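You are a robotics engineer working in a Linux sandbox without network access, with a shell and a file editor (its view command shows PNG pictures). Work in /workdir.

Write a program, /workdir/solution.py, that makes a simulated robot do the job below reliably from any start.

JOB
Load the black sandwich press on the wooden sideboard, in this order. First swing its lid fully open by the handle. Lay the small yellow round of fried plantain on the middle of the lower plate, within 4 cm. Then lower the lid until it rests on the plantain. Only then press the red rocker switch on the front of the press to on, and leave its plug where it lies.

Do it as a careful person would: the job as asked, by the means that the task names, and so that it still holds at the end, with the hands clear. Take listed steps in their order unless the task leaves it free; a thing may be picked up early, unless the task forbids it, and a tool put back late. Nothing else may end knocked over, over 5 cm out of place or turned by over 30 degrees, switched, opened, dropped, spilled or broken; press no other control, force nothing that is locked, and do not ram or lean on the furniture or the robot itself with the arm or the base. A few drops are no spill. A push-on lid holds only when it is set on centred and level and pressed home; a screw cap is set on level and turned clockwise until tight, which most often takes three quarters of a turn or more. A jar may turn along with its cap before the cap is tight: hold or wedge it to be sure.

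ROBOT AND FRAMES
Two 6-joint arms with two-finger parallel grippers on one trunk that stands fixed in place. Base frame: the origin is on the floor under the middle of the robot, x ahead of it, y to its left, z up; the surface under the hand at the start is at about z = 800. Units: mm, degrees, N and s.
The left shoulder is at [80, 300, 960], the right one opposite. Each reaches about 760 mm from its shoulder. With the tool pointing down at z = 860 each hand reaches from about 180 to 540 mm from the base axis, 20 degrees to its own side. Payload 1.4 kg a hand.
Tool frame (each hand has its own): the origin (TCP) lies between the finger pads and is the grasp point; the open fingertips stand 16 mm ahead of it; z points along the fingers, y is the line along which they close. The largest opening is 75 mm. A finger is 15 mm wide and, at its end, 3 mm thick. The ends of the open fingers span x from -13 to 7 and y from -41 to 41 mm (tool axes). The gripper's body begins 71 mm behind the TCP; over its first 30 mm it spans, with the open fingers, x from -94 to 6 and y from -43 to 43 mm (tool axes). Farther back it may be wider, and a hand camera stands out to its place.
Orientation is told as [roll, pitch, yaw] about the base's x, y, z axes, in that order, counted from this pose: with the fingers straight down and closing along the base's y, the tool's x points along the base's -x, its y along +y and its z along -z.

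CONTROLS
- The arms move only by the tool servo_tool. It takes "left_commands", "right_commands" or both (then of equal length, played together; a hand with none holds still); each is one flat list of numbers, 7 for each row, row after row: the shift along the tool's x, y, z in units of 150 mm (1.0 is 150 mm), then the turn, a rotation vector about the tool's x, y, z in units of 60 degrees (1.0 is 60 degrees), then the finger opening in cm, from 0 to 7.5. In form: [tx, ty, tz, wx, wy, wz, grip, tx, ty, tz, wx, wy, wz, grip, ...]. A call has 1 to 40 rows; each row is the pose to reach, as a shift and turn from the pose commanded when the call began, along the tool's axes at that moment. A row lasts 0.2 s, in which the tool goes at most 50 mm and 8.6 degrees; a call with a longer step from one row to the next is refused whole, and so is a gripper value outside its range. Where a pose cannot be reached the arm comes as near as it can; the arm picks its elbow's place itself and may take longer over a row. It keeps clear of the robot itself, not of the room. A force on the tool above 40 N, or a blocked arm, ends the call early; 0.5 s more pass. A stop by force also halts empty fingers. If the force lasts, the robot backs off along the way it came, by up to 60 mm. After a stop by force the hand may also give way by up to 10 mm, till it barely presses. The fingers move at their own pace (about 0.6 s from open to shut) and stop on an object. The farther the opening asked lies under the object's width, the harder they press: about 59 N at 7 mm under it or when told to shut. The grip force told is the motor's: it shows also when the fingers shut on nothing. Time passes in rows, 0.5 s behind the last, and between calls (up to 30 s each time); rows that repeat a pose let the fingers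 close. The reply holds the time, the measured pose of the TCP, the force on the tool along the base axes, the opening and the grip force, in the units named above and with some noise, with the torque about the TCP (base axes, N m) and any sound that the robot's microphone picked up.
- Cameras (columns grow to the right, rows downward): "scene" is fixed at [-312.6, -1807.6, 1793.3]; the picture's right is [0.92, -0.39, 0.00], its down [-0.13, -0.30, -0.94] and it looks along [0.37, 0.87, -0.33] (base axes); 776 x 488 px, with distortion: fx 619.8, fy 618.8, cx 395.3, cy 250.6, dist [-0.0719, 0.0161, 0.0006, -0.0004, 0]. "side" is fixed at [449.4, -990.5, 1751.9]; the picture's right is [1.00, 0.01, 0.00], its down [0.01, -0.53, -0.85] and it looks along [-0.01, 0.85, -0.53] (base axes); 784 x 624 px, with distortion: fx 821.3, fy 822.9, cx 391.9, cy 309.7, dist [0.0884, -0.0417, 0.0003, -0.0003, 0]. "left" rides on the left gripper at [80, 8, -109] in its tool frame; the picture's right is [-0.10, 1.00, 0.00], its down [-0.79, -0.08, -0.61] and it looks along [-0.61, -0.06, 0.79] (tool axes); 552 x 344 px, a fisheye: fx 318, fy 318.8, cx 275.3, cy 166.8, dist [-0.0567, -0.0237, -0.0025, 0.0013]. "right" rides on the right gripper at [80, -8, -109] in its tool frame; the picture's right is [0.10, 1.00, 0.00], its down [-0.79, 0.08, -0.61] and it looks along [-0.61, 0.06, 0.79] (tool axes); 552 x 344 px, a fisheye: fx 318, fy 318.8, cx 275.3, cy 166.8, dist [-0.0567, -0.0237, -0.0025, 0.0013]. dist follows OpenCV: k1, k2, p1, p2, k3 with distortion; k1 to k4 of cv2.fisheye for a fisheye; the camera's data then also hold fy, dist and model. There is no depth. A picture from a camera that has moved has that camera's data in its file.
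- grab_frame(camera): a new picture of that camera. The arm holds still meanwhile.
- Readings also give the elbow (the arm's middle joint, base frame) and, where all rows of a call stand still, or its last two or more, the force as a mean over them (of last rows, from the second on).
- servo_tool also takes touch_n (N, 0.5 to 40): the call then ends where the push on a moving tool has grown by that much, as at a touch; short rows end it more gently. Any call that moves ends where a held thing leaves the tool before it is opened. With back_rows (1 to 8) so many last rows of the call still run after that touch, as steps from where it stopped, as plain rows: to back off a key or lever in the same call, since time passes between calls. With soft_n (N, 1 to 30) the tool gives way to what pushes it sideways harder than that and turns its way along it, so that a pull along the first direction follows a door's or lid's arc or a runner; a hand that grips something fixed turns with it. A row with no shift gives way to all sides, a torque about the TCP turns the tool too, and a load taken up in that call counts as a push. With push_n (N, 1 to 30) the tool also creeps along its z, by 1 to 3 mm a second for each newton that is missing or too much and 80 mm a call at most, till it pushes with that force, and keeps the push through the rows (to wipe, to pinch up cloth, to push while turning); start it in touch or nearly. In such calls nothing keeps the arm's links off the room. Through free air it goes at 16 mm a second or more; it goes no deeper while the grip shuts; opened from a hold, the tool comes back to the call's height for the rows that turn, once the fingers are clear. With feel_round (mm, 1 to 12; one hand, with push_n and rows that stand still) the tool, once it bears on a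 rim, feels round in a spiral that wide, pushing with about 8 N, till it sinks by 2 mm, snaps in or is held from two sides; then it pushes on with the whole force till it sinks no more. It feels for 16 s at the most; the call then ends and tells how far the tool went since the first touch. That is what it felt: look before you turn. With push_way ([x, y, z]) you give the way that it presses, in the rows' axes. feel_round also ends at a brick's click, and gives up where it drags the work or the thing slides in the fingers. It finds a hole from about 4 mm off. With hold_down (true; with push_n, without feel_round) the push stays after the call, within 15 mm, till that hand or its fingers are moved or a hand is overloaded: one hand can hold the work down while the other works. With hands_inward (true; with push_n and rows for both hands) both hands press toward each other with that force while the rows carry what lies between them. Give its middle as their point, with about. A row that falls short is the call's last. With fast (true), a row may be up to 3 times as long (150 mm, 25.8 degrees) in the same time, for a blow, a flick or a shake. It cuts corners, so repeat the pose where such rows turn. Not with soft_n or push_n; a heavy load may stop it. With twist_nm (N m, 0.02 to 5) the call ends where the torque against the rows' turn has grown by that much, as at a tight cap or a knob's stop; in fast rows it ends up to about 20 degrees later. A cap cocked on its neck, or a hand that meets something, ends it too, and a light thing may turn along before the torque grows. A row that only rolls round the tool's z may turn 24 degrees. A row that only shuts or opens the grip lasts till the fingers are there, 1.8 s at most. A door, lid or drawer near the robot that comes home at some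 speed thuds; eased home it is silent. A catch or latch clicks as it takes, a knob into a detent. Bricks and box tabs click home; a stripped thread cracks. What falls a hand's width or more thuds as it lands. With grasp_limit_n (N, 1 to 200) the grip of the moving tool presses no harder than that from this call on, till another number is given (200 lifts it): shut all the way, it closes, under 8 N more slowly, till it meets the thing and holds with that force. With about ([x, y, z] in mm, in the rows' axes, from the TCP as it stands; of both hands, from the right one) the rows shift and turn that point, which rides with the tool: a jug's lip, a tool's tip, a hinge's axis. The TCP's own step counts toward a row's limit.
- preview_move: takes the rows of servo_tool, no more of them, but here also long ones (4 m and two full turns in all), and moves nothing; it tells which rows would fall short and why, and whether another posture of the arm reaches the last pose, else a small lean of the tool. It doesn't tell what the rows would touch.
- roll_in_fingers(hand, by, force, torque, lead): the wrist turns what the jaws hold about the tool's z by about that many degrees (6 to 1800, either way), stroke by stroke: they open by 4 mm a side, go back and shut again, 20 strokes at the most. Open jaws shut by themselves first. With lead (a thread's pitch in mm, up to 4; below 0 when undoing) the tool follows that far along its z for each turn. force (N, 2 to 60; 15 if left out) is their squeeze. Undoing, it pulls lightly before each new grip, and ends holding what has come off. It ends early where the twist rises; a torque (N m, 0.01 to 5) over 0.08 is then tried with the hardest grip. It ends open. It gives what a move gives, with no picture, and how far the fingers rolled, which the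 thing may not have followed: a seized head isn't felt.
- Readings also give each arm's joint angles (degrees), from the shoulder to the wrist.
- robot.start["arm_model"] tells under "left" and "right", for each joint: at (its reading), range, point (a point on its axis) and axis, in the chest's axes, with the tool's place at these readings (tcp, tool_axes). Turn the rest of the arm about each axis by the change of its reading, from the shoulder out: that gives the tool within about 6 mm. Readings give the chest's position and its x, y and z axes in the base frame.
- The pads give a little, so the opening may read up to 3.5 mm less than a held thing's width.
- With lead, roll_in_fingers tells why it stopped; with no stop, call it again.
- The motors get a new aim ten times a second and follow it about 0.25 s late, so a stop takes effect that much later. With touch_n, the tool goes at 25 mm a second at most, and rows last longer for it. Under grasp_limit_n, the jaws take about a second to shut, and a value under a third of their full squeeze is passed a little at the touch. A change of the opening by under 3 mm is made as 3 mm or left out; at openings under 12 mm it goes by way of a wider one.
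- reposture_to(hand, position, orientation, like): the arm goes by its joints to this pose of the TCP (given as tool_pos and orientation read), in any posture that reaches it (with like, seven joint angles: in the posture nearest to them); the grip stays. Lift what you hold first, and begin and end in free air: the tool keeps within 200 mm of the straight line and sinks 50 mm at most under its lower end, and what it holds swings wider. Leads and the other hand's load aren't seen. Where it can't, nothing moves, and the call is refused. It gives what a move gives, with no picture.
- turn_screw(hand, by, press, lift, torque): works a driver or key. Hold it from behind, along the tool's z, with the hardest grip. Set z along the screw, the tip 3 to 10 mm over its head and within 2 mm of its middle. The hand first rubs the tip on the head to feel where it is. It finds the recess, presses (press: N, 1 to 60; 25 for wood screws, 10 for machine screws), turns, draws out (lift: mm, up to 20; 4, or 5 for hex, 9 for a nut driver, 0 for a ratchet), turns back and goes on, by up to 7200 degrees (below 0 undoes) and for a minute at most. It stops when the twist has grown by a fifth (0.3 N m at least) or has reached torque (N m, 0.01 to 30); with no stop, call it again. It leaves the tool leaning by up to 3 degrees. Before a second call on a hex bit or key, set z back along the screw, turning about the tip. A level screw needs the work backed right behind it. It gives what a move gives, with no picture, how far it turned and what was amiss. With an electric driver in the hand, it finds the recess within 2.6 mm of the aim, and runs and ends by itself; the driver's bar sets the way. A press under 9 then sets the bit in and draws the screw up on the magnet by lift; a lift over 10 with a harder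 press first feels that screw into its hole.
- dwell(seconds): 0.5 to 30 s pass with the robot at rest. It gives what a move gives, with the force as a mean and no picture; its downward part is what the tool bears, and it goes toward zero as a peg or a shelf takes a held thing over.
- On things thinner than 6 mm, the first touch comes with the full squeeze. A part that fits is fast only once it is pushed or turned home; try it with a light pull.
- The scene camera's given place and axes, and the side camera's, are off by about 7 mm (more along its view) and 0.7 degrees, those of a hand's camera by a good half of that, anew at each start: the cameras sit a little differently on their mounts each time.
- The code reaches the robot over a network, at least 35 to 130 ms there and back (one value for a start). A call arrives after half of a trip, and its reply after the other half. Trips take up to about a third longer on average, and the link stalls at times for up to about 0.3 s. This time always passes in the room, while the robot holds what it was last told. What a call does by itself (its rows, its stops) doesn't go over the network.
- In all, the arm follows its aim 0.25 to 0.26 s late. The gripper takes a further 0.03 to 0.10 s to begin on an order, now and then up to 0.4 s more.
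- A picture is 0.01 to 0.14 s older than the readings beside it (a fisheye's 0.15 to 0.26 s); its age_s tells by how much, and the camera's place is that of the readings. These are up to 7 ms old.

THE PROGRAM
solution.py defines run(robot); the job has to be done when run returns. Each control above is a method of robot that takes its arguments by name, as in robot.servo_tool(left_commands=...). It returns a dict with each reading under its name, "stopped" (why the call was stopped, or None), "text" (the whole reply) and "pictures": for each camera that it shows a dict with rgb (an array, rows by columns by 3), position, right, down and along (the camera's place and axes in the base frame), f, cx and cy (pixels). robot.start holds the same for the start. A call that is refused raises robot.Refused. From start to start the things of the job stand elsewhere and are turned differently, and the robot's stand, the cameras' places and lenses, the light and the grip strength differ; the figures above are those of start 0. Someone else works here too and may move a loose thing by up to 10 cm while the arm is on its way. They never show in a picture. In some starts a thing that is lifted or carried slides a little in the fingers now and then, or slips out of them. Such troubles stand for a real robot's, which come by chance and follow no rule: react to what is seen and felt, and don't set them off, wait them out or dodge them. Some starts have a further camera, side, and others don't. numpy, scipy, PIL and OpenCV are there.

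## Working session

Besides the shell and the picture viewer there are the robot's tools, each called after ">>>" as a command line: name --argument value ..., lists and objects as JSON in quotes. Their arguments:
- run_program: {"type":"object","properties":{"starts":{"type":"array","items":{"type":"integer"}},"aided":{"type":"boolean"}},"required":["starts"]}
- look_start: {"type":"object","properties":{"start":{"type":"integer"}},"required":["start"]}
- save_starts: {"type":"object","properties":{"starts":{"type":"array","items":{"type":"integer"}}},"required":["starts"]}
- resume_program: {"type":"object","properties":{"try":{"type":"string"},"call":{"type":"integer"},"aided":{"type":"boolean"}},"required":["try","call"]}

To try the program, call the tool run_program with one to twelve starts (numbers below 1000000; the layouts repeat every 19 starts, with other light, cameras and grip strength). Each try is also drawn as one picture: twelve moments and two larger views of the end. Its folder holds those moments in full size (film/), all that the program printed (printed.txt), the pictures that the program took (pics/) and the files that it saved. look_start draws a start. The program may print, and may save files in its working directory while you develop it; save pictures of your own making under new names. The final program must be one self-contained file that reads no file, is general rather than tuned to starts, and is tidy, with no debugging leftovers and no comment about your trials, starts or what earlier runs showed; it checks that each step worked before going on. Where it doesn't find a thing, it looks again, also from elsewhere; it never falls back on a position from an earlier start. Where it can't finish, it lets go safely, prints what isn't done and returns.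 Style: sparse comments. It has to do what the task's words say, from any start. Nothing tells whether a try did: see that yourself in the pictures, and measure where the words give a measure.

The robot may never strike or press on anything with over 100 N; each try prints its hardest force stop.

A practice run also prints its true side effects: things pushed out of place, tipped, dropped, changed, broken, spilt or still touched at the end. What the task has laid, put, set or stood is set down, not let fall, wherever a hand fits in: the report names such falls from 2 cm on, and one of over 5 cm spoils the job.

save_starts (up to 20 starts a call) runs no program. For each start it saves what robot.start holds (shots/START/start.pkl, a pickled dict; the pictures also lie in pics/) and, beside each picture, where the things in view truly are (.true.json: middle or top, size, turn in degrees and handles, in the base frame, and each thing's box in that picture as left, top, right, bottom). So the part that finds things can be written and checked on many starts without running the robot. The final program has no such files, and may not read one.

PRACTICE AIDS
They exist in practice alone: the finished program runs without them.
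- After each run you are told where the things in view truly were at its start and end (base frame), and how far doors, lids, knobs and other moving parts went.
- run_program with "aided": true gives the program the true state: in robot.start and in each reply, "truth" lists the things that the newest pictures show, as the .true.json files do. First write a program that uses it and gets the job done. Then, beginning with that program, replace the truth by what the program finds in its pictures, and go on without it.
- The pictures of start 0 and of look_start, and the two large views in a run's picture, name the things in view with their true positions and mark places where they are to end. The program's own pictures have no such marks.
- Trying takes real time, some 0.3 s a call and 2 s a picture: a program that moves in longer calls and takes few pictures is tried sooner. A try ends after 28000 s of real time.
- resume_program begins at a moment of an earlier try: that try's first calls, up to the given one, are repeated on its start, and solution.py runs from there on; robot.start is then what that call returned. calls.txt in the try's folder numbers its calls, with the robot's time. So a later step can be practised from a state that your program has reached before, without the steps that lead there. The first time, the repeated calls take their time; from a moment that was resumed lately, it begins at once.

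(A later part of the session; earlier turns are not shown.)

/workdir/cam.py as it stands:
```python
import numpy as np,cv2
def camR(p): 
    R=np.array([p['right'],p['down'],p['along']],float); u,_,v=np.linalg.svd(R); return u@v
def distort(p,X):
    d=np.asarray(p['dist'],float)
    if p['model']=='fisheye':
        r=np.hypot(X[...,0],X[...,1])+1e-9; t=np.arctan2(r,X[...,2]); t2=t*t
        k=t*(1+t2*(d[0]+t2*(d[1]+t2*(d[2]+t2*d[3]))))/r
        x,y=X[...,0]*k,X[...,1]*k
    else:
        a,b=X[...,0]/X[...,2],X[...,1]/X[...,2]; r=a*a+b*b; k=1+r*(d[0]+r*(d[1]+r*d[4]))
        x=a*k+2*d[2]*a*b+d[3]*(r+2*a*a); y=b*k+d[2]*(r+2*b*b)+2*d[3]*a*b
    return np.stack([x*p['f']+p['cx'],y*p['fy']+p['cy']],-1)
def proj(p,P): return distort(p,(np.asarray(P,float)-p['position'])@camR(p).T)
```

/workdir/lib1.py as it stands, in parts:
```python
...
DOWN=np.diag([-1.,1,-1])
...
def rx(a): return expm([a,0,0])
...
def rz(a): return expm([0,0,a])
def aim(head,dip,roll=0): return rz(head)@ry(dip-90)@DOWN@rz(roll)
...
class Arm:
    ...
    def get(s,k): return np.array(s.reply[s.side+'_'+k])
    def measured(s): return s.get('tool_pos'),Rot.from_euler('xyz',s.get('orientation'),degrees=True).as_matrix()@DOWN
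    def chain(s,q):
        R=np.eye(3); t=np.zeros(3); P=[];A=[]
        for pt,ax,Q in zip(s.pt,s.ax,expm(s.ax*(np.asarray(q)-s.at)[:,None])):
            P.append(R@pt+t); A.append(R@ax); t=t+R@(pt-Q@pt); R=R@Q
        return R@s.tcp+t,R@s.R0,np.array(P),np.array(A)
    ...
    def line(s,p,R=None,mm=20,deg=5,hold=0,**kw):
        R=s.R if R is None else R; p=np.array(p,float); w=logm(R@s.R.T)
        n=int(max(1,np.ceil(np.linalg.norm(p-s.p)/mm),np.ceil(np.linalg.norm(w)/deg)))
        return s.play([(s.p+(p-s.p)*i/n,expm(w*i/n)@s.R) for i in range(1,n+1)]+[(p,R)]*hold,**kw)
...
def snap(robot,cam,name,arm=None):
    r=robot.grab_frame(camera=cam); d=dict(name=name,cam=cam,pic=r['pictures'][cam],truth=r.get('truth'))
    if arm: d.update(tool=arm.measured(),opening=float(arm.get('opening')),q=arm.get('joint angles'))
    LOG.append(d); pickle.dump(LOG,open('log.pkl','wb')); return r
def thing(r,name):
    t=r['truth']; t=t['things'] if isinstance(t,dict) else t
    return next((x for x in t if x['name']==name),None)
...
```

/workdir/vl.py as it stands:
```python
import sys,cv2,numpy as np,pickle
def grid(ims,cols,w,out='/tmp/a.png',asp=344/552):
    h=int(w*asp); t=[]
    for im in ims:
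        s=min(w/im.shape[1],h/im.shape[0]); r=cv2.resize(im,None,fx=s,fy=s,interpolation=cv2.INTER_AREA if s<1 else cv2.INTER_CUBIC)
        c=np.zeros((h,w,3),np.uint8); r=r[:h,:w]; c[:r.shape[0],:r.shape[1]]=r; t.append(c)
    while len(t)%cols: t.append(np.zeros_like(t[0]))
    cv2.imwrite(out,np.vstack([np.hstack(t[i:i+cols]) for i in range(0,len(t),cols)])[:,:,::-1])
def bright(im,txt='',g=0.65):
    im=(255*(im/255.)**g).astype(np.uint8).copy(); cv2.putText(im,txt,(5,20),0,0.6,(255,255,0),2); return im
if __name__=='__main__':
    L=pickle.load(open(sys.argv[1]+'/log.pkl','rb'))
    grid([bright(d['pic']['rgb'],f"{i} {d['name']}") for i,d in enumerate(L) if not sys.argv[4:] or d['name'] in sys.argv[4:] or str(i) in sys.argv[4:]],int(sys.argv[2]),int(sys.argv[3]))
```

>>> resume_program --try "runs/005_start8" --call 72 --aided true

```text
start 8: the program ran to its end; ended at 125 s after 19 calls; force stops 0; side effects: none; picture: runs/006_start8/film.png
truly, at the start (base frame, mm): sandwich press plate middle [522.0, 113.0, 893.0], turned to -0.0 degrees (shut 0.0, open 100.0); fried plantain round middle [505.0, -172.0, 811.0], turned 135.0 degrees; sandwich press switch middle [611.0, -19.0, 828.0], turned to -7.0 degrees (shut -7.0, open 7.0); sandwich press plug middle [429.0, 320.0, 821.0], turned -90.0 degrees; sandwich press cord middle [453.0, 294.0, 837.0]; lantern switch middle [486.0, 430.0, 835.0], turned to -0.0 degrees (shut 0.0, open 44.0); lantern bail middle [504.0, 430.0, 978.0], turned to 0.1 degrees (shut -80.0, open 80.0); storm lantern middle [550.0, 430.0, 897.0], turned -90.0 degrees; sandwich press middle [526.0, 135.0, 834.0], turned -10.0 degrees; radio middle [602.0, -571.0, 896.0], turned -95.0 degrees; radio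 volume knob middle [546.0, -618.0, 856.0], turned to 0.0 degrees (shut 0.0, open 270.0); coin middle [394.0, -654.0, 811.0], turned 129.0 degrees; top sideboard drawer middle [464.0, -50.0, 630.0], slid to 0.0 (shut 0.0, open 308.0); trinket dish middle [410.0, -670.0, 812.0], turned 90.0 degrees; door key middle [410.0, -670.0, 812.0], turned 120.0 degrees; coin middle [432.0, -670.0, 809.0], turned 170.0 degrees
truly, at the end (base frame, mm): sandwich press plate middle [523.0, 115.0, 905.0], turned to 4.8 degrees (shut 0.0, open 100.0); fried plantain round middle [525.0, 116.0, 869.0], turned 162.0 degrees; sandwich press switch middle [611.0, -18.0, 828.0], turned to -7.0 degrees (shut -7.0, open 7.0); sandwich press middle [526.0, 136.0, 834.0], turned -10.0 degrees; top sideboard drawer middle [464.0, -50.0, 630.0], slid to 0.0 (shut 0.0, open 308.0); sandwich press cord middle [453.0, 294.0, 837.0]; sandwich press plug middle [429.0, 320.0, 821.0], turned -90.0 degrees; lantern bail middle [504.0, 430.0, 978.0], turned to 0.1 degrees (shut -80.0, open 80.0); lantern switch middle [486.0, 430.0, 835.0], turned to -0.0 degrees (shut 0.0, open 44.0); storm lantern middle [550.0, 430.0, 897.0], turned -90.0 degrees; storm lantern cord middle [692.0, 335.0, 845.0]; storm lantern plug middle [738.0, 300.0, 1000.0], turned -90.0 degrees; middle sideboard drawer middle [464.0, -50.0, 394.0], slid to 0.0 (shut 0.0, open 308.0)
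truly, parts that move: sandwich press plate turns from 0 (shut) to 100 (open) degrees: -0 at the start, -0 to 100 on the way, 4.8 at the end; sandwich press switch turns from -7 (shut) to 7 (open) degrees: -7 at the start, -7 to -6.8 on the way, -7 at the end; lantern switch turns from 0 (shut) to 44 (open) degrees: -0 at the start, -0 to -0 on the way, -0 at the end; lantern bail turns from -80 (shut) to 80 (open) degrees: 0.1 at the start, 0.1 to 0.1 on the way, 0.1 at the end; radio volume knob turns from 0 (shut) to 270 (open) degrees: 0 at the start, 0 to 0 on the way, 0 at the end; top sideboard drawer slides from 0 (shut) to 308 (open) mm: 0 at the start, 0 to 0 on the way, 0 at the end; radio tuning knob turns from 0 (shut) to 270 (open) degrees: 0 at the start, 0 to 0 on the way, 0 at the end; middle sideboard drawer slides from 0 (shut) to 308 (open) mm: 0 at the start, 0 to 0 on the way, 0 at the end
a r t 110.0 p [602.4 -55.2 832.5] dp [ 1.2  0.4 -4.3] dR [ 0.1 -0.2 -0.1] F [ 4.7 -0.1 -1.4] op 0.0 43.6 q [10 64 68 -1 39 56]
k0 r t 112.0 p [604.3 -43.5 837.9] dp [1.  0.2 1.1] dR [ 0.2 -0.4 -0.2] F [-5.8 -1.8  1.6] op 0.0 43.4 q [11 65 67 -1 40 57]
-7.0 [611.0, -17.0, 828.0]
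k1 r t 113.6 p [605.4 -40.2 838.3] dp [ 1.4 -0.4  1.5] dR [ 0.2 -0.6 -0.2] F [-3.5 -1.   2.3] op 0.0 42.9 q [11 65 66 -1 40 57]
-7.0 [611.0, -17.0, 828.0]
k2 r t 115.2 p [605.4 -36.9 837.9] dp [ 0.7 -1.   1.1] dR [ 0.1 -0.5 -0.2] F [-6.3 -1.7  2.1] op 0.0 43.3 q [11 65 66 -1 41 57]
-7.0 [611.0, -17.0, 828.0]
k3 r t 116.8 p [607.3 -34.2 837.8] dp [ 1.9 -2.3  1. ] dR [ 0.1 -0.5 -0.4] F [-6.3 -2.3  2.7] op 0.0 43.7 q [12 66 65 -1 41 58]
-7.0 [611.0, -17.0, 828.0]
k4 r t 118.4 p [610.3 -34.3 836.8] dp [ 4.2 -6.3  0. ] dR [-0.3 -0.6 -1. ] F [-7.3 -3.1  1.8] op 0.0 43.2 q [12 66 65 -1 42 58]
-7.0 [611.0, -17.0, 828.0]
k5 r t 119.9 p [613.4 -34.7 835.8] dp [  6.6 -10.7  -1. ] dR [-0.5 -0.7 -1.5] F [-6.2 -3.5  2.3] op 0.0 43.2 q [12 66 64 -1 42 58]
-7.0 [611.0, -17.0, 828.0]
k6 r t 121.5 p [615.2 -35.  835.3] dp [  7.8 -14.9  -1.5] dR [-0.6 -0.6 -1.9] F [-6.5 -4.9  2. ] op 0.0 43.9 q [12 66 63 -1 43 58]
-6.8 [611.0, -17.0, 828.0]
k7 r t 123.1 p [619.6 -32.  835.5] dp [ 11.5 -15.8  -1.3] dR [-0.9 -0.9 -2.6] F [-4.9 -5.1  1.9] op 0.0 43.6 q [12 67 62 -1 44 59]
-7.0 [611.0, -17.0, 828.0]
 r t 125.2 p [602.9 -57.1 816.1] dp [  2.4   2.4 -12.7] dR [-0.3  0.2 -0.9] F [ 9.4  0.9 -4.1] op 0.0 43.3 q [ 9 66 68 -3 40 56]
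```

```bash
cd /workdir; python3 - <<'E'
from vl import *
L=pickle.load(open('runs/006_start8/log.pkl','rb')); M=pickle.load(open('runs/005_start8/log.pkl','rb'))
grid([bright(d['pic']['rgb'][70:170,230:390]) for d in [M[25],M[27],L[0],L[2],L[3],L[4],L[6],L[7]]],4,480)
E
```

```text
(no output)
```

View /tmp/a.png

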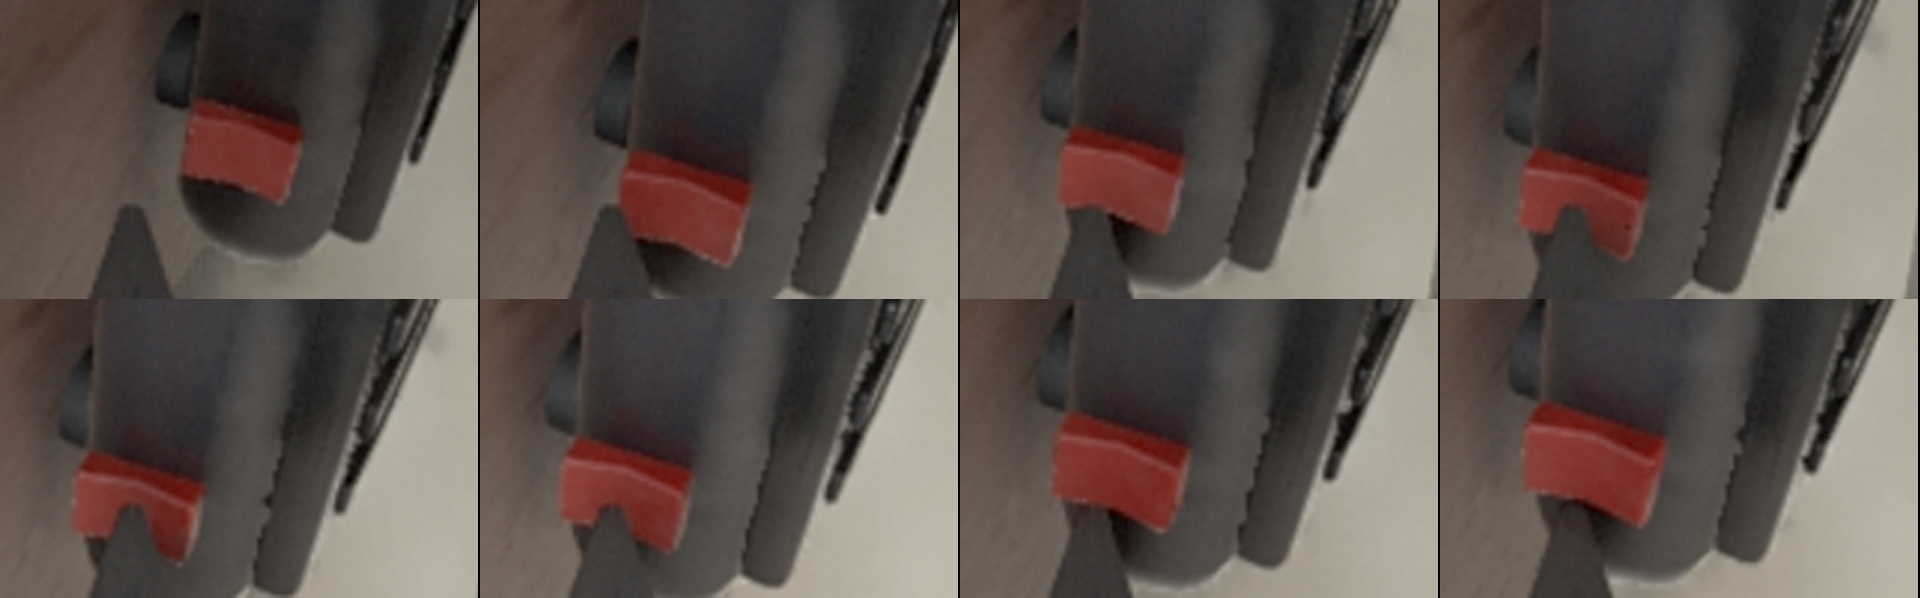

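```bash
cd /workdir; cat > e4.py <<'E'
def run(robot):
    A=Arm(robot,'right'); A.grip=0; Rp=rz(-10); v=Rp[:,1]
    p0=A.p.copy(); R=A.R.copy()
    goal=p0+v*22+[-2,0,4]
    A.line(p0-v*15+[0,0,12],hold=0,tag='back')
    A.line(goal-v*14,mm=4,hold=1,tag='a')
    for k in range(3):
        e=goal-v*(9-4*k)-A.measured()[0]; A.line(A.p+e,mm=3,hold=1,tag='b')
    snap(robot,'right','s',A)
    K=np.array([80,80,80,10,10,10.])*1000
    q0=A.q.copy(); _,_,P,X=A.chain(q0); J=np.cross(X,A.p+16*A.R[:,2]-P)
    for F in (3,5,7,9,11,13,15,18):
        q=q0+np.degrees(J@(v*F)/K); A.line(*A.chain(q)[:2],mm=3,deg=1.5,hold=2,tag=f'F{F}')
        r=snap(robot,'right','s',A); t=thing(r,'sandwich press switch'); print('   ',t['now'],t['pivot'],'dq',A.get('joint angles')[A.idx]-A.q,'tau',J@A.get('contact_force')/1000+X@A.get('torque'))
        if t['now']>5: break
    A.line(*A.chain(q0)[:2],mm=8); A.line(p0,R,mm=8); snap(robot,'right','s',A)
E
cat lib1.py e4.py > solution.py
```

```text
(no output)
```

>>> resume_program --try "runs/005_start8" --call 72 --aided true

```text
start 8: the program ran to its end; ended at 135 s after 25 calls; force stops 0; side effects: none; picture: runs/007_start8/film.png
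truly, at the start (base frame, mm): sandwich press plate middle [522.0, 113.0, 893.0], turned to -0.0 degrees (shut 0.0, open 100.0); fried plantain round middle [505.0, -172.0, 811.0], turned 135.0 degrees; sandwich press switch middle [611.0, -19.0, 828.0], turned to -7.0 degrees (shut -7.0, open 7.0); sandwich press plug middle [429.0, 320.0, 821.0], turned -90.0 degrees; sandwich press cord middle [453.0, 294.0, 837.0]; lantern switch middle [486.0, 430.0, 835.0], turned to -0.0 degrees (shut 0.0, open 44.0); lantern bail middle [504.0, 430.0, 978.0], turned to 0.1 degrees (shut -80.0, open 80.0); storm lantern middle [550.0, 430.0, 897.0], turned -90.0 degrees; sandwich press middle [526.0, 135.0, 834.0], turned -10.0 degrees; radio middle [602.0, -571.0, 896.0], turned -95.0 degrees; radio volume knob middle [546.0, -618.0, 856.0], turned to 0.0 degrees (shut 0.0, open 270.0); coin middle [394.0, -654.0, 811.0], turned 129.0 degrees; top sideboard drawer middle [464.0, -50.0, 630.0], slid to 0.0 (shut 0.0, open 308.0); trinket dish middle [410.0, -670.0, 812.0], turned 90.0 degrees; door key middle [410.0, -670.0, 812.0], turned 120.0 degrees; coin middle [432.0, -670.0, 809.0], turned 170.0 degrees
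truly, at the end (base frame, mm): sandwich press plate middle [523.0, 118.0, 905.0], turned to 4.8 degrees (shut 0.0, open 100.0); fried plantain round middle [526.0, 119.0, 869.0], turned 162.0 degrees; second sandwich press plate top [524.0, 121.0, 858.0], turned -9.0 degrees; sandwich press switch middle [614.0, -14.0, 828.0], turned to -7.0 degrees (shut -7.0, open 7.0); sandwich press middle [527.0, 138.0, 834.0], turned -9.0 degrees; top sideboard drawer middle [464.0, -50.0, 630.0], slid to 0.0 (shut 0.0, open 308.0); sandwich press cord middle [451.0, 296.0, 836.0]; sandwich press plug middle [428.0, 320.0, 821.0], turned -90.0 degrees; lantern bail middle [504.0, 430.0, 978.0], turned to 0.1 degrees (shut -80.0, open 80.0); lantern switch middle [486.0, 430.0, 835.0], turned to -0.0 degrees (shut 0.0, open 44.0); storm lantern middle [550.0, 430.0, 897.0], turned -90.0 degrees; storm lantern cord middle [692.0, 335.0, 845.0]; storm lantern plug middle [738.0, 300.0, 1000.0], turned -90.0 degrees
truly, parts that move: sandwich press plate turns from 0 (shut) to 100 (open) degrees: -0 at the start, -0 to 5.6 on the way, 4.8 at the end; sandwich press switch turns from -7 (shut) to 7 (open) degrees: -7 at the start, -7 to -6.7 on the way, -7 at the end; lantern switch turns from 0 (shut) to 44 (open) degrees: -0 at the start, -0 to -0 on the way, -0 at the end; lantern bail turns from -80 (shut) to 80 (open) degrees: 0.1 at the start, 0.1 to 0.1 on the way, 0.1 at the end; radio volume knob turns from 0 (shut) to 270 (open) degrees: 0 at the start, 0 to 0 on the way, 0 at the end; top sideboard drawer slides from 0 (shut) to 308 (open) mm: 0 at the start, 0 to 0 on the way, 0 at the end; middle sideboard drawer slides from 0 (shut) to 308 (open) mm: 0 at the start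, 0 to 0 on the way, 0 at the end
 r t 113.2 p [600.6 -46.9 833.7] dp [ 0.8 -1.2  1. ] dR [-0.  -0.1  0. ] F [-6.7 -2.   2.8] op 0.0 43.8 q [10 64 68 -1 40 56]
b r t 114.5 p [604.  -41.8 834.7] dp [ 3.3 -0.2  2.9] dR [ 0.2 -0.7 -0.2] F [ 3.2 -0.8  1.1] op 0.0 43.2 q [11 65 68 -2 40 57]
b r t 115.7 p [602.7 -39.  833.1] dp [ 3.9 -0.4  3.2] dR [ 0.2 -0.8 -0.2] F [ 0.  -0.2  1.3] op 0.0 43.4 q [11 65 68 -3 41 57]
F3 r t 117.9 p [599.3 -31.9 833.1] dp [ 4.2 -4.4 -1.7] dR [-0.2 -0.1 -1. ] F [-1.7 -1.9  1. ] op 0.0 44.2 q [12 65 68 -4 41 58]
    -6.9 [611.0, -17.0, 828.0] dq [-0.4  0.3 -0.2 -0.5  0.7  0.3] tau [-0.6 -0.3  0.2  0.1 -0.2 -0. ]
F5 r t 119.6 p [598.1 -30.7 833.4] dp [  5.7 -10.6  -4.7] dR [-0.7  0.5 -1.7] F [-4.7 -4.1  1.3] op 0.0 43.1 q [12 65 68 -3 40 58]
    -6.7 [611.0, -17.0, 828.0] dq [-1.   0.4 -0.1  0.5  0.9  0.1] tau [-1.  -0.   0.9  0.5 -0.5 -0.1]
F7 r t 121.4 p [596.6 -29.7 834.8] dp [  7.1 -16.9  -6.6] dR [-0.7  1.3 -2.3] F [-1.2 -5.3  0.8] op 0.0 43.1 q [12 65 68 -4 40 58]
    -6.8 [611.0, -17.0, 828.0] dq [-1.7  0.4  0.   0.9  0.8  0.2] tau [-2.6 -0.1  0.3  0.2  0.2 -0. ]
F9 r t 123.2 p [595.8 -28.4 835.1] dp [  9.3 -22.8  -9.5] dR [-1.   1.8 -2.9] F [-3.9 -7.4  1.5] op 0.0 43.2 q [12 65 68 -4 40 58]
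    -6.9 [611.0, -17.0, 828.0] dq [-2.3  0.5  0.1  1.5  0.9 -0.1] tau [-3.  -0.1  0.8  0.5 -0.1 -0.1]
F11 r t 125.0 p [594.4 -27.5 835.8] dp [ 11.  -29.1 -12.1] dR [-1.3  2.3 -3.5] F [-1.8 -9.5  1.5] op 0.0 43.2 q [12 65 68 -4 39 58]
    -7.0 [611.0, -17.0, 828.0] dq [-2.9  0.5  0.4  2.   1.  -0.3] tau [-4.8 -0.4  0.4  0.3  0.3 -0.1]
F13 r t 126.8 p [592.8 -26.4 837.3] dp [ 12.6 -35.2 -13.9] dR [-1.5  2.8 -4.1] F [ -2.4 -10.7   2.6] op 0.0 43.1 q [12 65 68 -4 38 58]
    -7.0 [611.0, -17.0, 828.0] dq [-3.6  0.6  0.5  2.4  0.8 -0.4] tau [-5.3 -0.8  0.3  0.3  0.2 -0.1]
F15 r t 128.6 p [590.8 -17.1 838.9] dp [ 14.  -33.  -15.6] dR [-1.8  2.5 -4.4] F [-3.8 -9.8  1.7] op 0.0 43.2 q [13 65 68 -4 39 58]
    -7.0 [614.0, -13.0, 828.0] dq [-3.3  0.6  0.5  2.   1.6 -0.4] tau [-4.3 -0.1  1.   0.6 -0.1 -0.1]
F18 r t 130.8 p [591.5 -16.3 839.3] dp [ 20.1 -42.7 -20.1] dR [-2.7  2.6 -5.8] F [ -3.6 -13.3   0.4] op 0.0 43.3 q [13 65 68 -5 39 58]
    -7.0 [614.0, -13.0, 828.0] dq [-4.2  0.7  0.5  2.7  2.4 -1. ] tau [-6.2  0.7  1.4  0.8  0.3 -0.3]
 r t 133.7 p [600.6 -34.9 832. ] dp [1.8 3.7 2.1] dR [ 0.4 -0.8  0.1] F [ 6.2  1.5 -1.1] op 0.0 43.4 q [12 65 68 -4 41 58]
 r t 134.9 p [605.5 -56.5 828.2] dp [ 5.   3.  -0.6] dR [-0.  -0.9 -0.8] F [-0.5 -0.5  0. ] op 0.0 43.3 q [ 9 65 68 -3 40 56]
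```

```bash
cd /workdir; python3 - <<'E'
from vl import *
L=pickle.load(open('runs/007_start8/log.pkl','rb'))
grid([bright(d['pic']['rgb'][70:170,220:380]) for d in L[:8]],4,480)
E
```

```text
(no output)
```

View /tmp/a.png

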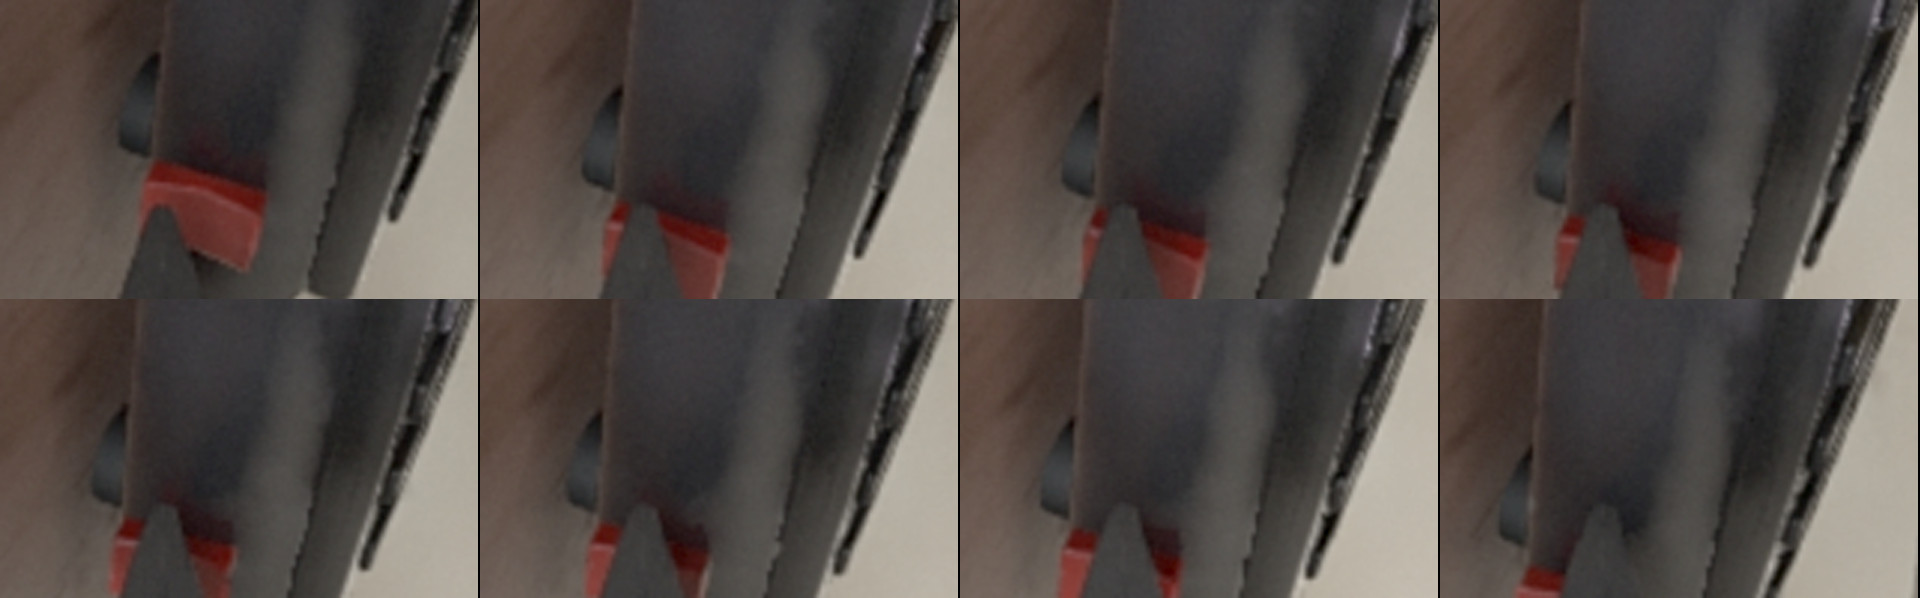

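```bash
cd /workdir; cat > e4.py <<'E'
def run(robot):
    A=Arm(robot,'right'); A.grip=0; Rp=rz(-10); v=Rp[:,1]
    p0=A.p.copy(); R=aim(76,25,90)
    tip=lambda:A.measured()[0]+A.measured()[1]@[0,0,16]
    goal=np.array([604,-34,831.5])+aim(68,25,90)@[0,0,16]
    A.line(goal-v*45+[0,0,12]-R@[0,0,16],R,hold=0,tag='back')
    A.line(goal-v*20-R@[0,0,16]+[0,0,2],mm=4,hold=1,tag='a')
    for d in (14,9,5,2,-1,-3):
        e=goal-v*d-tip(); e-=0.4*(e-v*(e@v)); A.line(A.p+e,mm=3,hold=1,tag='b'); print('   tip',(tip()-goal)@Rp)
    snap(robot,'right','s',A)
    K=np.array([80,80,80,10,10,10.])*1000
    q0=A.q.copy(); _,_,P,X=A.chain(q0); J=np.cross(X,A.p+16*A.R[:,2]-P)
    way=Rp@rx(-18)@[0,1,0]
    for F in (2,4,6,8,10,12,14):
        q=q0+np.degrees(J@(way*F)/K); A.line(*A.chain(q)[:2],mm=3,deg=1.5,hold=1,tag=f'F{F}')
        r=snap(robot,'right','s',A); t=thing(r,'sandwich press switch'); print('   ',t['now'],t['pivot'],'tip',(tip()-goal)@Rp)
        if t['now']>5: break
    A.line(*A.chain(q0)[:2],mm=8); A.line(p0,R,mm=8); snap(robot,'right','s',A)
    print('.'*1400)
E
cat lib1.py e4.py > solution.py
```

```text
(no output)
```

>>> resume_program --try "runs/005_start8" --call 72 --aided true

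```text
start 8: the program ran to its end; ended at 125 s after 16 calls; force stops 0; side effects: none; picture: runs/008_start8/film.png
truly, at the start (base frame, mm): sandwich press plate middle [522.0, 113.0, 893.0], turned to -0.0 degrees (shut 0.0, open 100.0); fried plantain round middle [505.0, -172.0, 811.0], turned 135.0 degrees; sandwich press switch middle [611.0, -19.0, 828.0], turned to -7.0 degrees (shut -7.0, open 7.0); sandwich press plug middle [429.0, 320.0, 821.0], turned -90.0 degrees; sandwich press cord middle [453.0, 294.0, 837.0]; lantern switch middle [486.0, 430.0, 835.0], turned to -0.0 degrees (shut 0.0, open 44.0); lantern bail middle [504.0, 430.0, 978.0], turned to 0.1 degrees (shut -80.0, open 80.0); storm lantern middle [550.0, 430.0, 897.0], turned -90.0 degrees; sandwich press middle [526.0, 135.0, 834.0], turned -10.0 degrees; radio middle [602.0, -571.0, 896.0], turned -95.0 degrees; radio volume knob middle [546.0, -618.0, 856.0], turned to 0.0 degrees (shut 0.0, open 270.0); coin middle [394.0, -654.0, 811.0], turned 129.0 degrees; top sideboard drawer middle [464.0, -50.0, 630.0], slid to 0.0 (shut 0.0, open 308.0); trinket dish middle [410.0, -670.0, 812.0], turned 90.0 degrees; door key middle [410.0, -670.0, 812.0], turned 120.0 degrees; coin middle [432.0, -670.0, 809.0], turned 170.0 degrees
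truly, at the end (base frame, mm): sandwich press plate middle [523.0, 115.0, 905.0], turned to 4.8 degrees (shut 0.0, open 100.0); fried plantain round middle [525.0, 117.0, 869.0], turned 162.0 degrees; sandwich press switch middle [611.0, -18.0, 827.0], turned to 7.0 degrees (shut -7.0, open 7.0); sandwich press middle [526.0, 136.0, 834.0], turned -10.0 degrees; top sideboard drawer middle [464.0, -50.0, 630.0], slid to 0.0 (shut 0.0, open 308.0); sandwich press cord middle [453.0, 294.0, 837.0]; sandwich press plug middle [429.0, 320.0, 821.0], turned -90.0 degrees; lantern bail middle [504.0, 430.0, 978.0], turned to 0.1 degrees (shut -80.0, open 80.0); lantern switch middle [486.0, 430.0, 835.0], turned to -0.0 degrees (shut 0.0, open 44.0); storm lantern middle [550.0, 430.0, 897.0], turned -90.0 degrees; storm lantern cord middle [692.0, 335.0, 845.0]; storm lantern plug middle [738.0, 300.0, 1000.0], turned -90.0 degrees; middle sideboard drawer middle [464.0, -50.0, 394.0], slid to 0.0 (shut 0.0, open 308.0)
truly, parts that move: sandwich press plate turns from 0 (shut) to 100 (open) degrees: -0 at the start, -0 to 5.6 on the way, 4.8 at the end; sandwich press switch turns from -7 (shut) to 7 (open) degrees: -7 at the start, -7 to 7 on the way, 7 at the end; lantern switch turns from 0 (shut) to 44 (open) degrees: -0 at the start, -0 to -0 on the way, -0 at the end; lantern bail turns from -80 (shut) to 80 (open) degrees: 0.1 at the start, 0.1 to 0.1 on the way, 0.1 at the end; radio volume knob turns from 0 (shut) to 270 (open) degrees: 0 at the start, 0 to 0 on the way, 0 at the end; top sideboard drawer slides from 0 (shut) to 308 (open) mm: 0 at the start, 0 to 0 on the way, 0 at the end; middle sideboard drawer slides from 0 (shut) to 308 (open) mm: 0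 at the start, 0 to 0 on the way, 0 at the end
0. ]
b r t 117.2 p [606.  -36.4 831.1] dp [ 1.5 -0.6  1.4] dR [ 0.3 -0.5 -0.2] F [-8.3 -2.2  1.2] op 0.0 43.8 q [11 73 50 14 35 48]
   tip [ 0.5 -1.7 -0.3]
b r t 118.2 p [606.5 -34.  831.7] dp [ 1.8 -0.9  1.8] dR [ 0.3 -0.6 -0.3] F [-7.1 -2.3  2.5] op 0.0 43.0 q [11 73 50 14 35 48]
   tip [0.6 0.8 0.3]
b r t 119.2 p [606.8 -34.2 830.9] dp [ 2.  -3.4  1.2] dR [ 0.1 -0.4 -0.5] F [-5. -2.  1.] op 0.0 43.6 q [11 73 50 14 35 49]
   tip [ 1.   0.6 -0.5]
F2 r t 120.9 p [607.6 -33.9 827.8] dp [ 5.8 -9.4 -0.1] dR [-0.   0.  -1.3] F [-8.2 -3.4  2.3] op 0.0 43.3 q [11 74 49 14 36 49]
    -4.2 [611.0, -17.0, 828.0] tip [ 1.7  1.  -3.7]
  NOTE heard: click ['heard']
F4 r t 122.5 p [605.5 -28.7 823.8] dp [  6.8 -10.4  -2.2] dR [-0.6 -0.1 -1.6] F [-5.7 -3.7  1.7] op 0.0 43.2 q [12 74 49 15 36 49]
    7.0 [611.0, -17.0, 828.0] tip [-1.3  5.7 -7.9]
 r t 123.7 p [606.9 -31.3 822. ] dp [ 2.1 -0.5 -7.7] dR [-0.6  0.1 -0.9] F [-3.6  0.3  1. ] op 0.0 42.9 q [12 74 49 14 36 49]
 r t 125.1 p [602.4 -56.8 816.1] dp [  1.9   2.7 -12.7] dR [-0.4  0.4 -0.9] F [ 9.8  1.4 -3.7] op 0.0 43.1 q [ 9 73 53 14 34 46]
......................................................................................................................................................................................................................................................................................................................................................................................................................................................................................................................................................................................................................................................................................................................................................................................................................................................................................................................................................................................................................................................................................................................................................................................................................................................................................................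..................................................................................................................................................
```

```bash
cd /workdir; grep -v '^\.\.\.' runs/008_start8/printed.txt | grep -v '^b r' | sed 's/op 0.0.*//' | cut -c1-200;  python3 - <<'E'
from vl import *
L=pickle.load(open('runs/008_start8/log.pkl','rb'))
grid([bright(d['pic']['rgb'][70:170,220:380]) for d in L[:8]],4,400)
E
```

```text
back r t 109.9 p [600.8 -75.8 844.6] dp [2.7 3.1 1.1] dR [-0.4 -0.8 -0.6] F [-11.8   0.1   2.1] 
a r t 112.1 p [603.4 -54.5 836. ] dp [ 0.9 -0.2  2.5] dR [ 0.3 -0.4 -0.2] F [-6.  -1.4  1.6] 
   tip [  1.2 -14.2   1.4]
   tip [ 0.2 -9.7  0.3]
   tip [-0.5 -4.8 -0. ]
   tip [ 0.5 -1.7 -0.3]
   tip [0.6 0.8 0.3]
   tip [ 1.   0.6 -0.5]
F2 r t 120.9 p [607.6 -33.9 827.8] dp [ 5.8 -9.4 -0.1] dR [-0.   0.  -1.3] F [-8.2 -3.4  2.3] 
    -4.2 [611.0, -17.0, 828.0] tip [ 1.7  1.  -3.7]
  NOTE heard: click ['heard']
F4 r t 122.5 p [605.5 -28.7 823.8] dp [  6.8 -10.4  -2.2] dR [-0.6 -0.1 -1.6] F [-5.7 -3.7  1.7] 
    7.0 [611.0, -17.0, 828.0] tip [-1.3  5.7 -7.9]
 r t 123.7 p [606.9 -31.3 822. ] dp [ 2.1 -0.5 -7.7] dR [-0.6  0.1 -0.9] F [-3.6  0.3  1. ] 
 r t 125.1 p [602.4 -56.8 816.1] dp [  1.9   2.7 -12.7] dR [-0.4  0.4 -0.9] F [ 9.8  1.4 -3.7] 
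```

View /tmp/a.png

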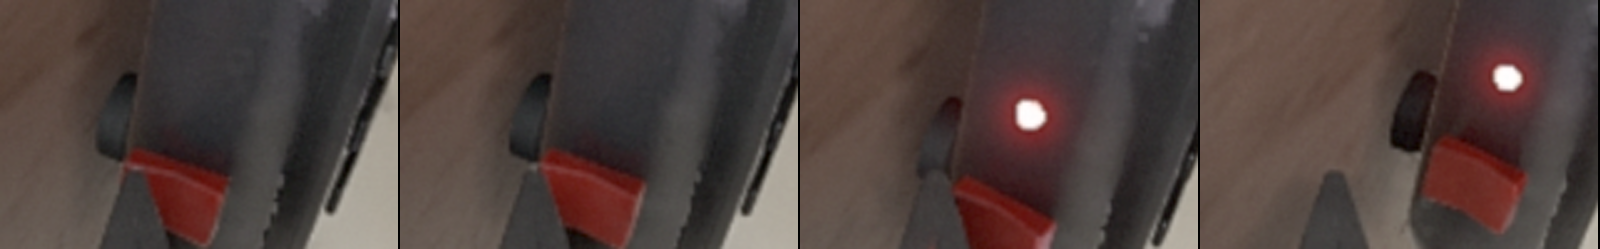

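```bash
cd /workdir; python3 - <<'E'
from vl import *
from cam import *
from lib1 import *
import glob
ims=[]
for s in [0,1,2,3,4,5,6,7,8,9,10,11,12,13,14,15]:
    st=pickle.load(open(f'shots/{s}/start.pkl','rb')); p=st['pictures']['right']
    tp=np.array(st['right_tool_pos']); R=Rot.from_euler('xyz',st['right_orientation'],degrees=True).as_matrix()@DOWN
    im=cv2.resize(p['rgb'][90:250,110:430],None,fx=1.5,fy=1.5,interpolation=cv2.INTER_CUBIC); im=bright(im,str(s),.7)
    for q in proj(p,[tp+R@[x,y,16] for x in(7,-8) for y in(-39,39)]):
        cv2.circle(im,tuple(((q-[110,90]+.5)*1.5).astype(int)),2,(0,255,0),-1)
    ims.append(im)
    if s<3: print(R.T@(p['position']-tp), np.round(camR(p)@R,3).tolist())
grid(ims,4,480,asp=.5)
E
```

```text
[  80.    -7.7 -110.8] [[0.097, 0.995, 0.0], [-0.788, 0.077, -0.611], [-0.608, 0.059, 0.791]]
[  80.3   -8.1 -110.3] [[0.099, 0.995, 0.001], [-0.788, 0.079, -0.611], [-0.608, 0.06, 0.792]]
[  80.1   -8.  -110.6] [[0.097, 0.995, -0.001], [-0.789, 0.077, -0.61], [-0.607, 0.06, 0.792]]
```

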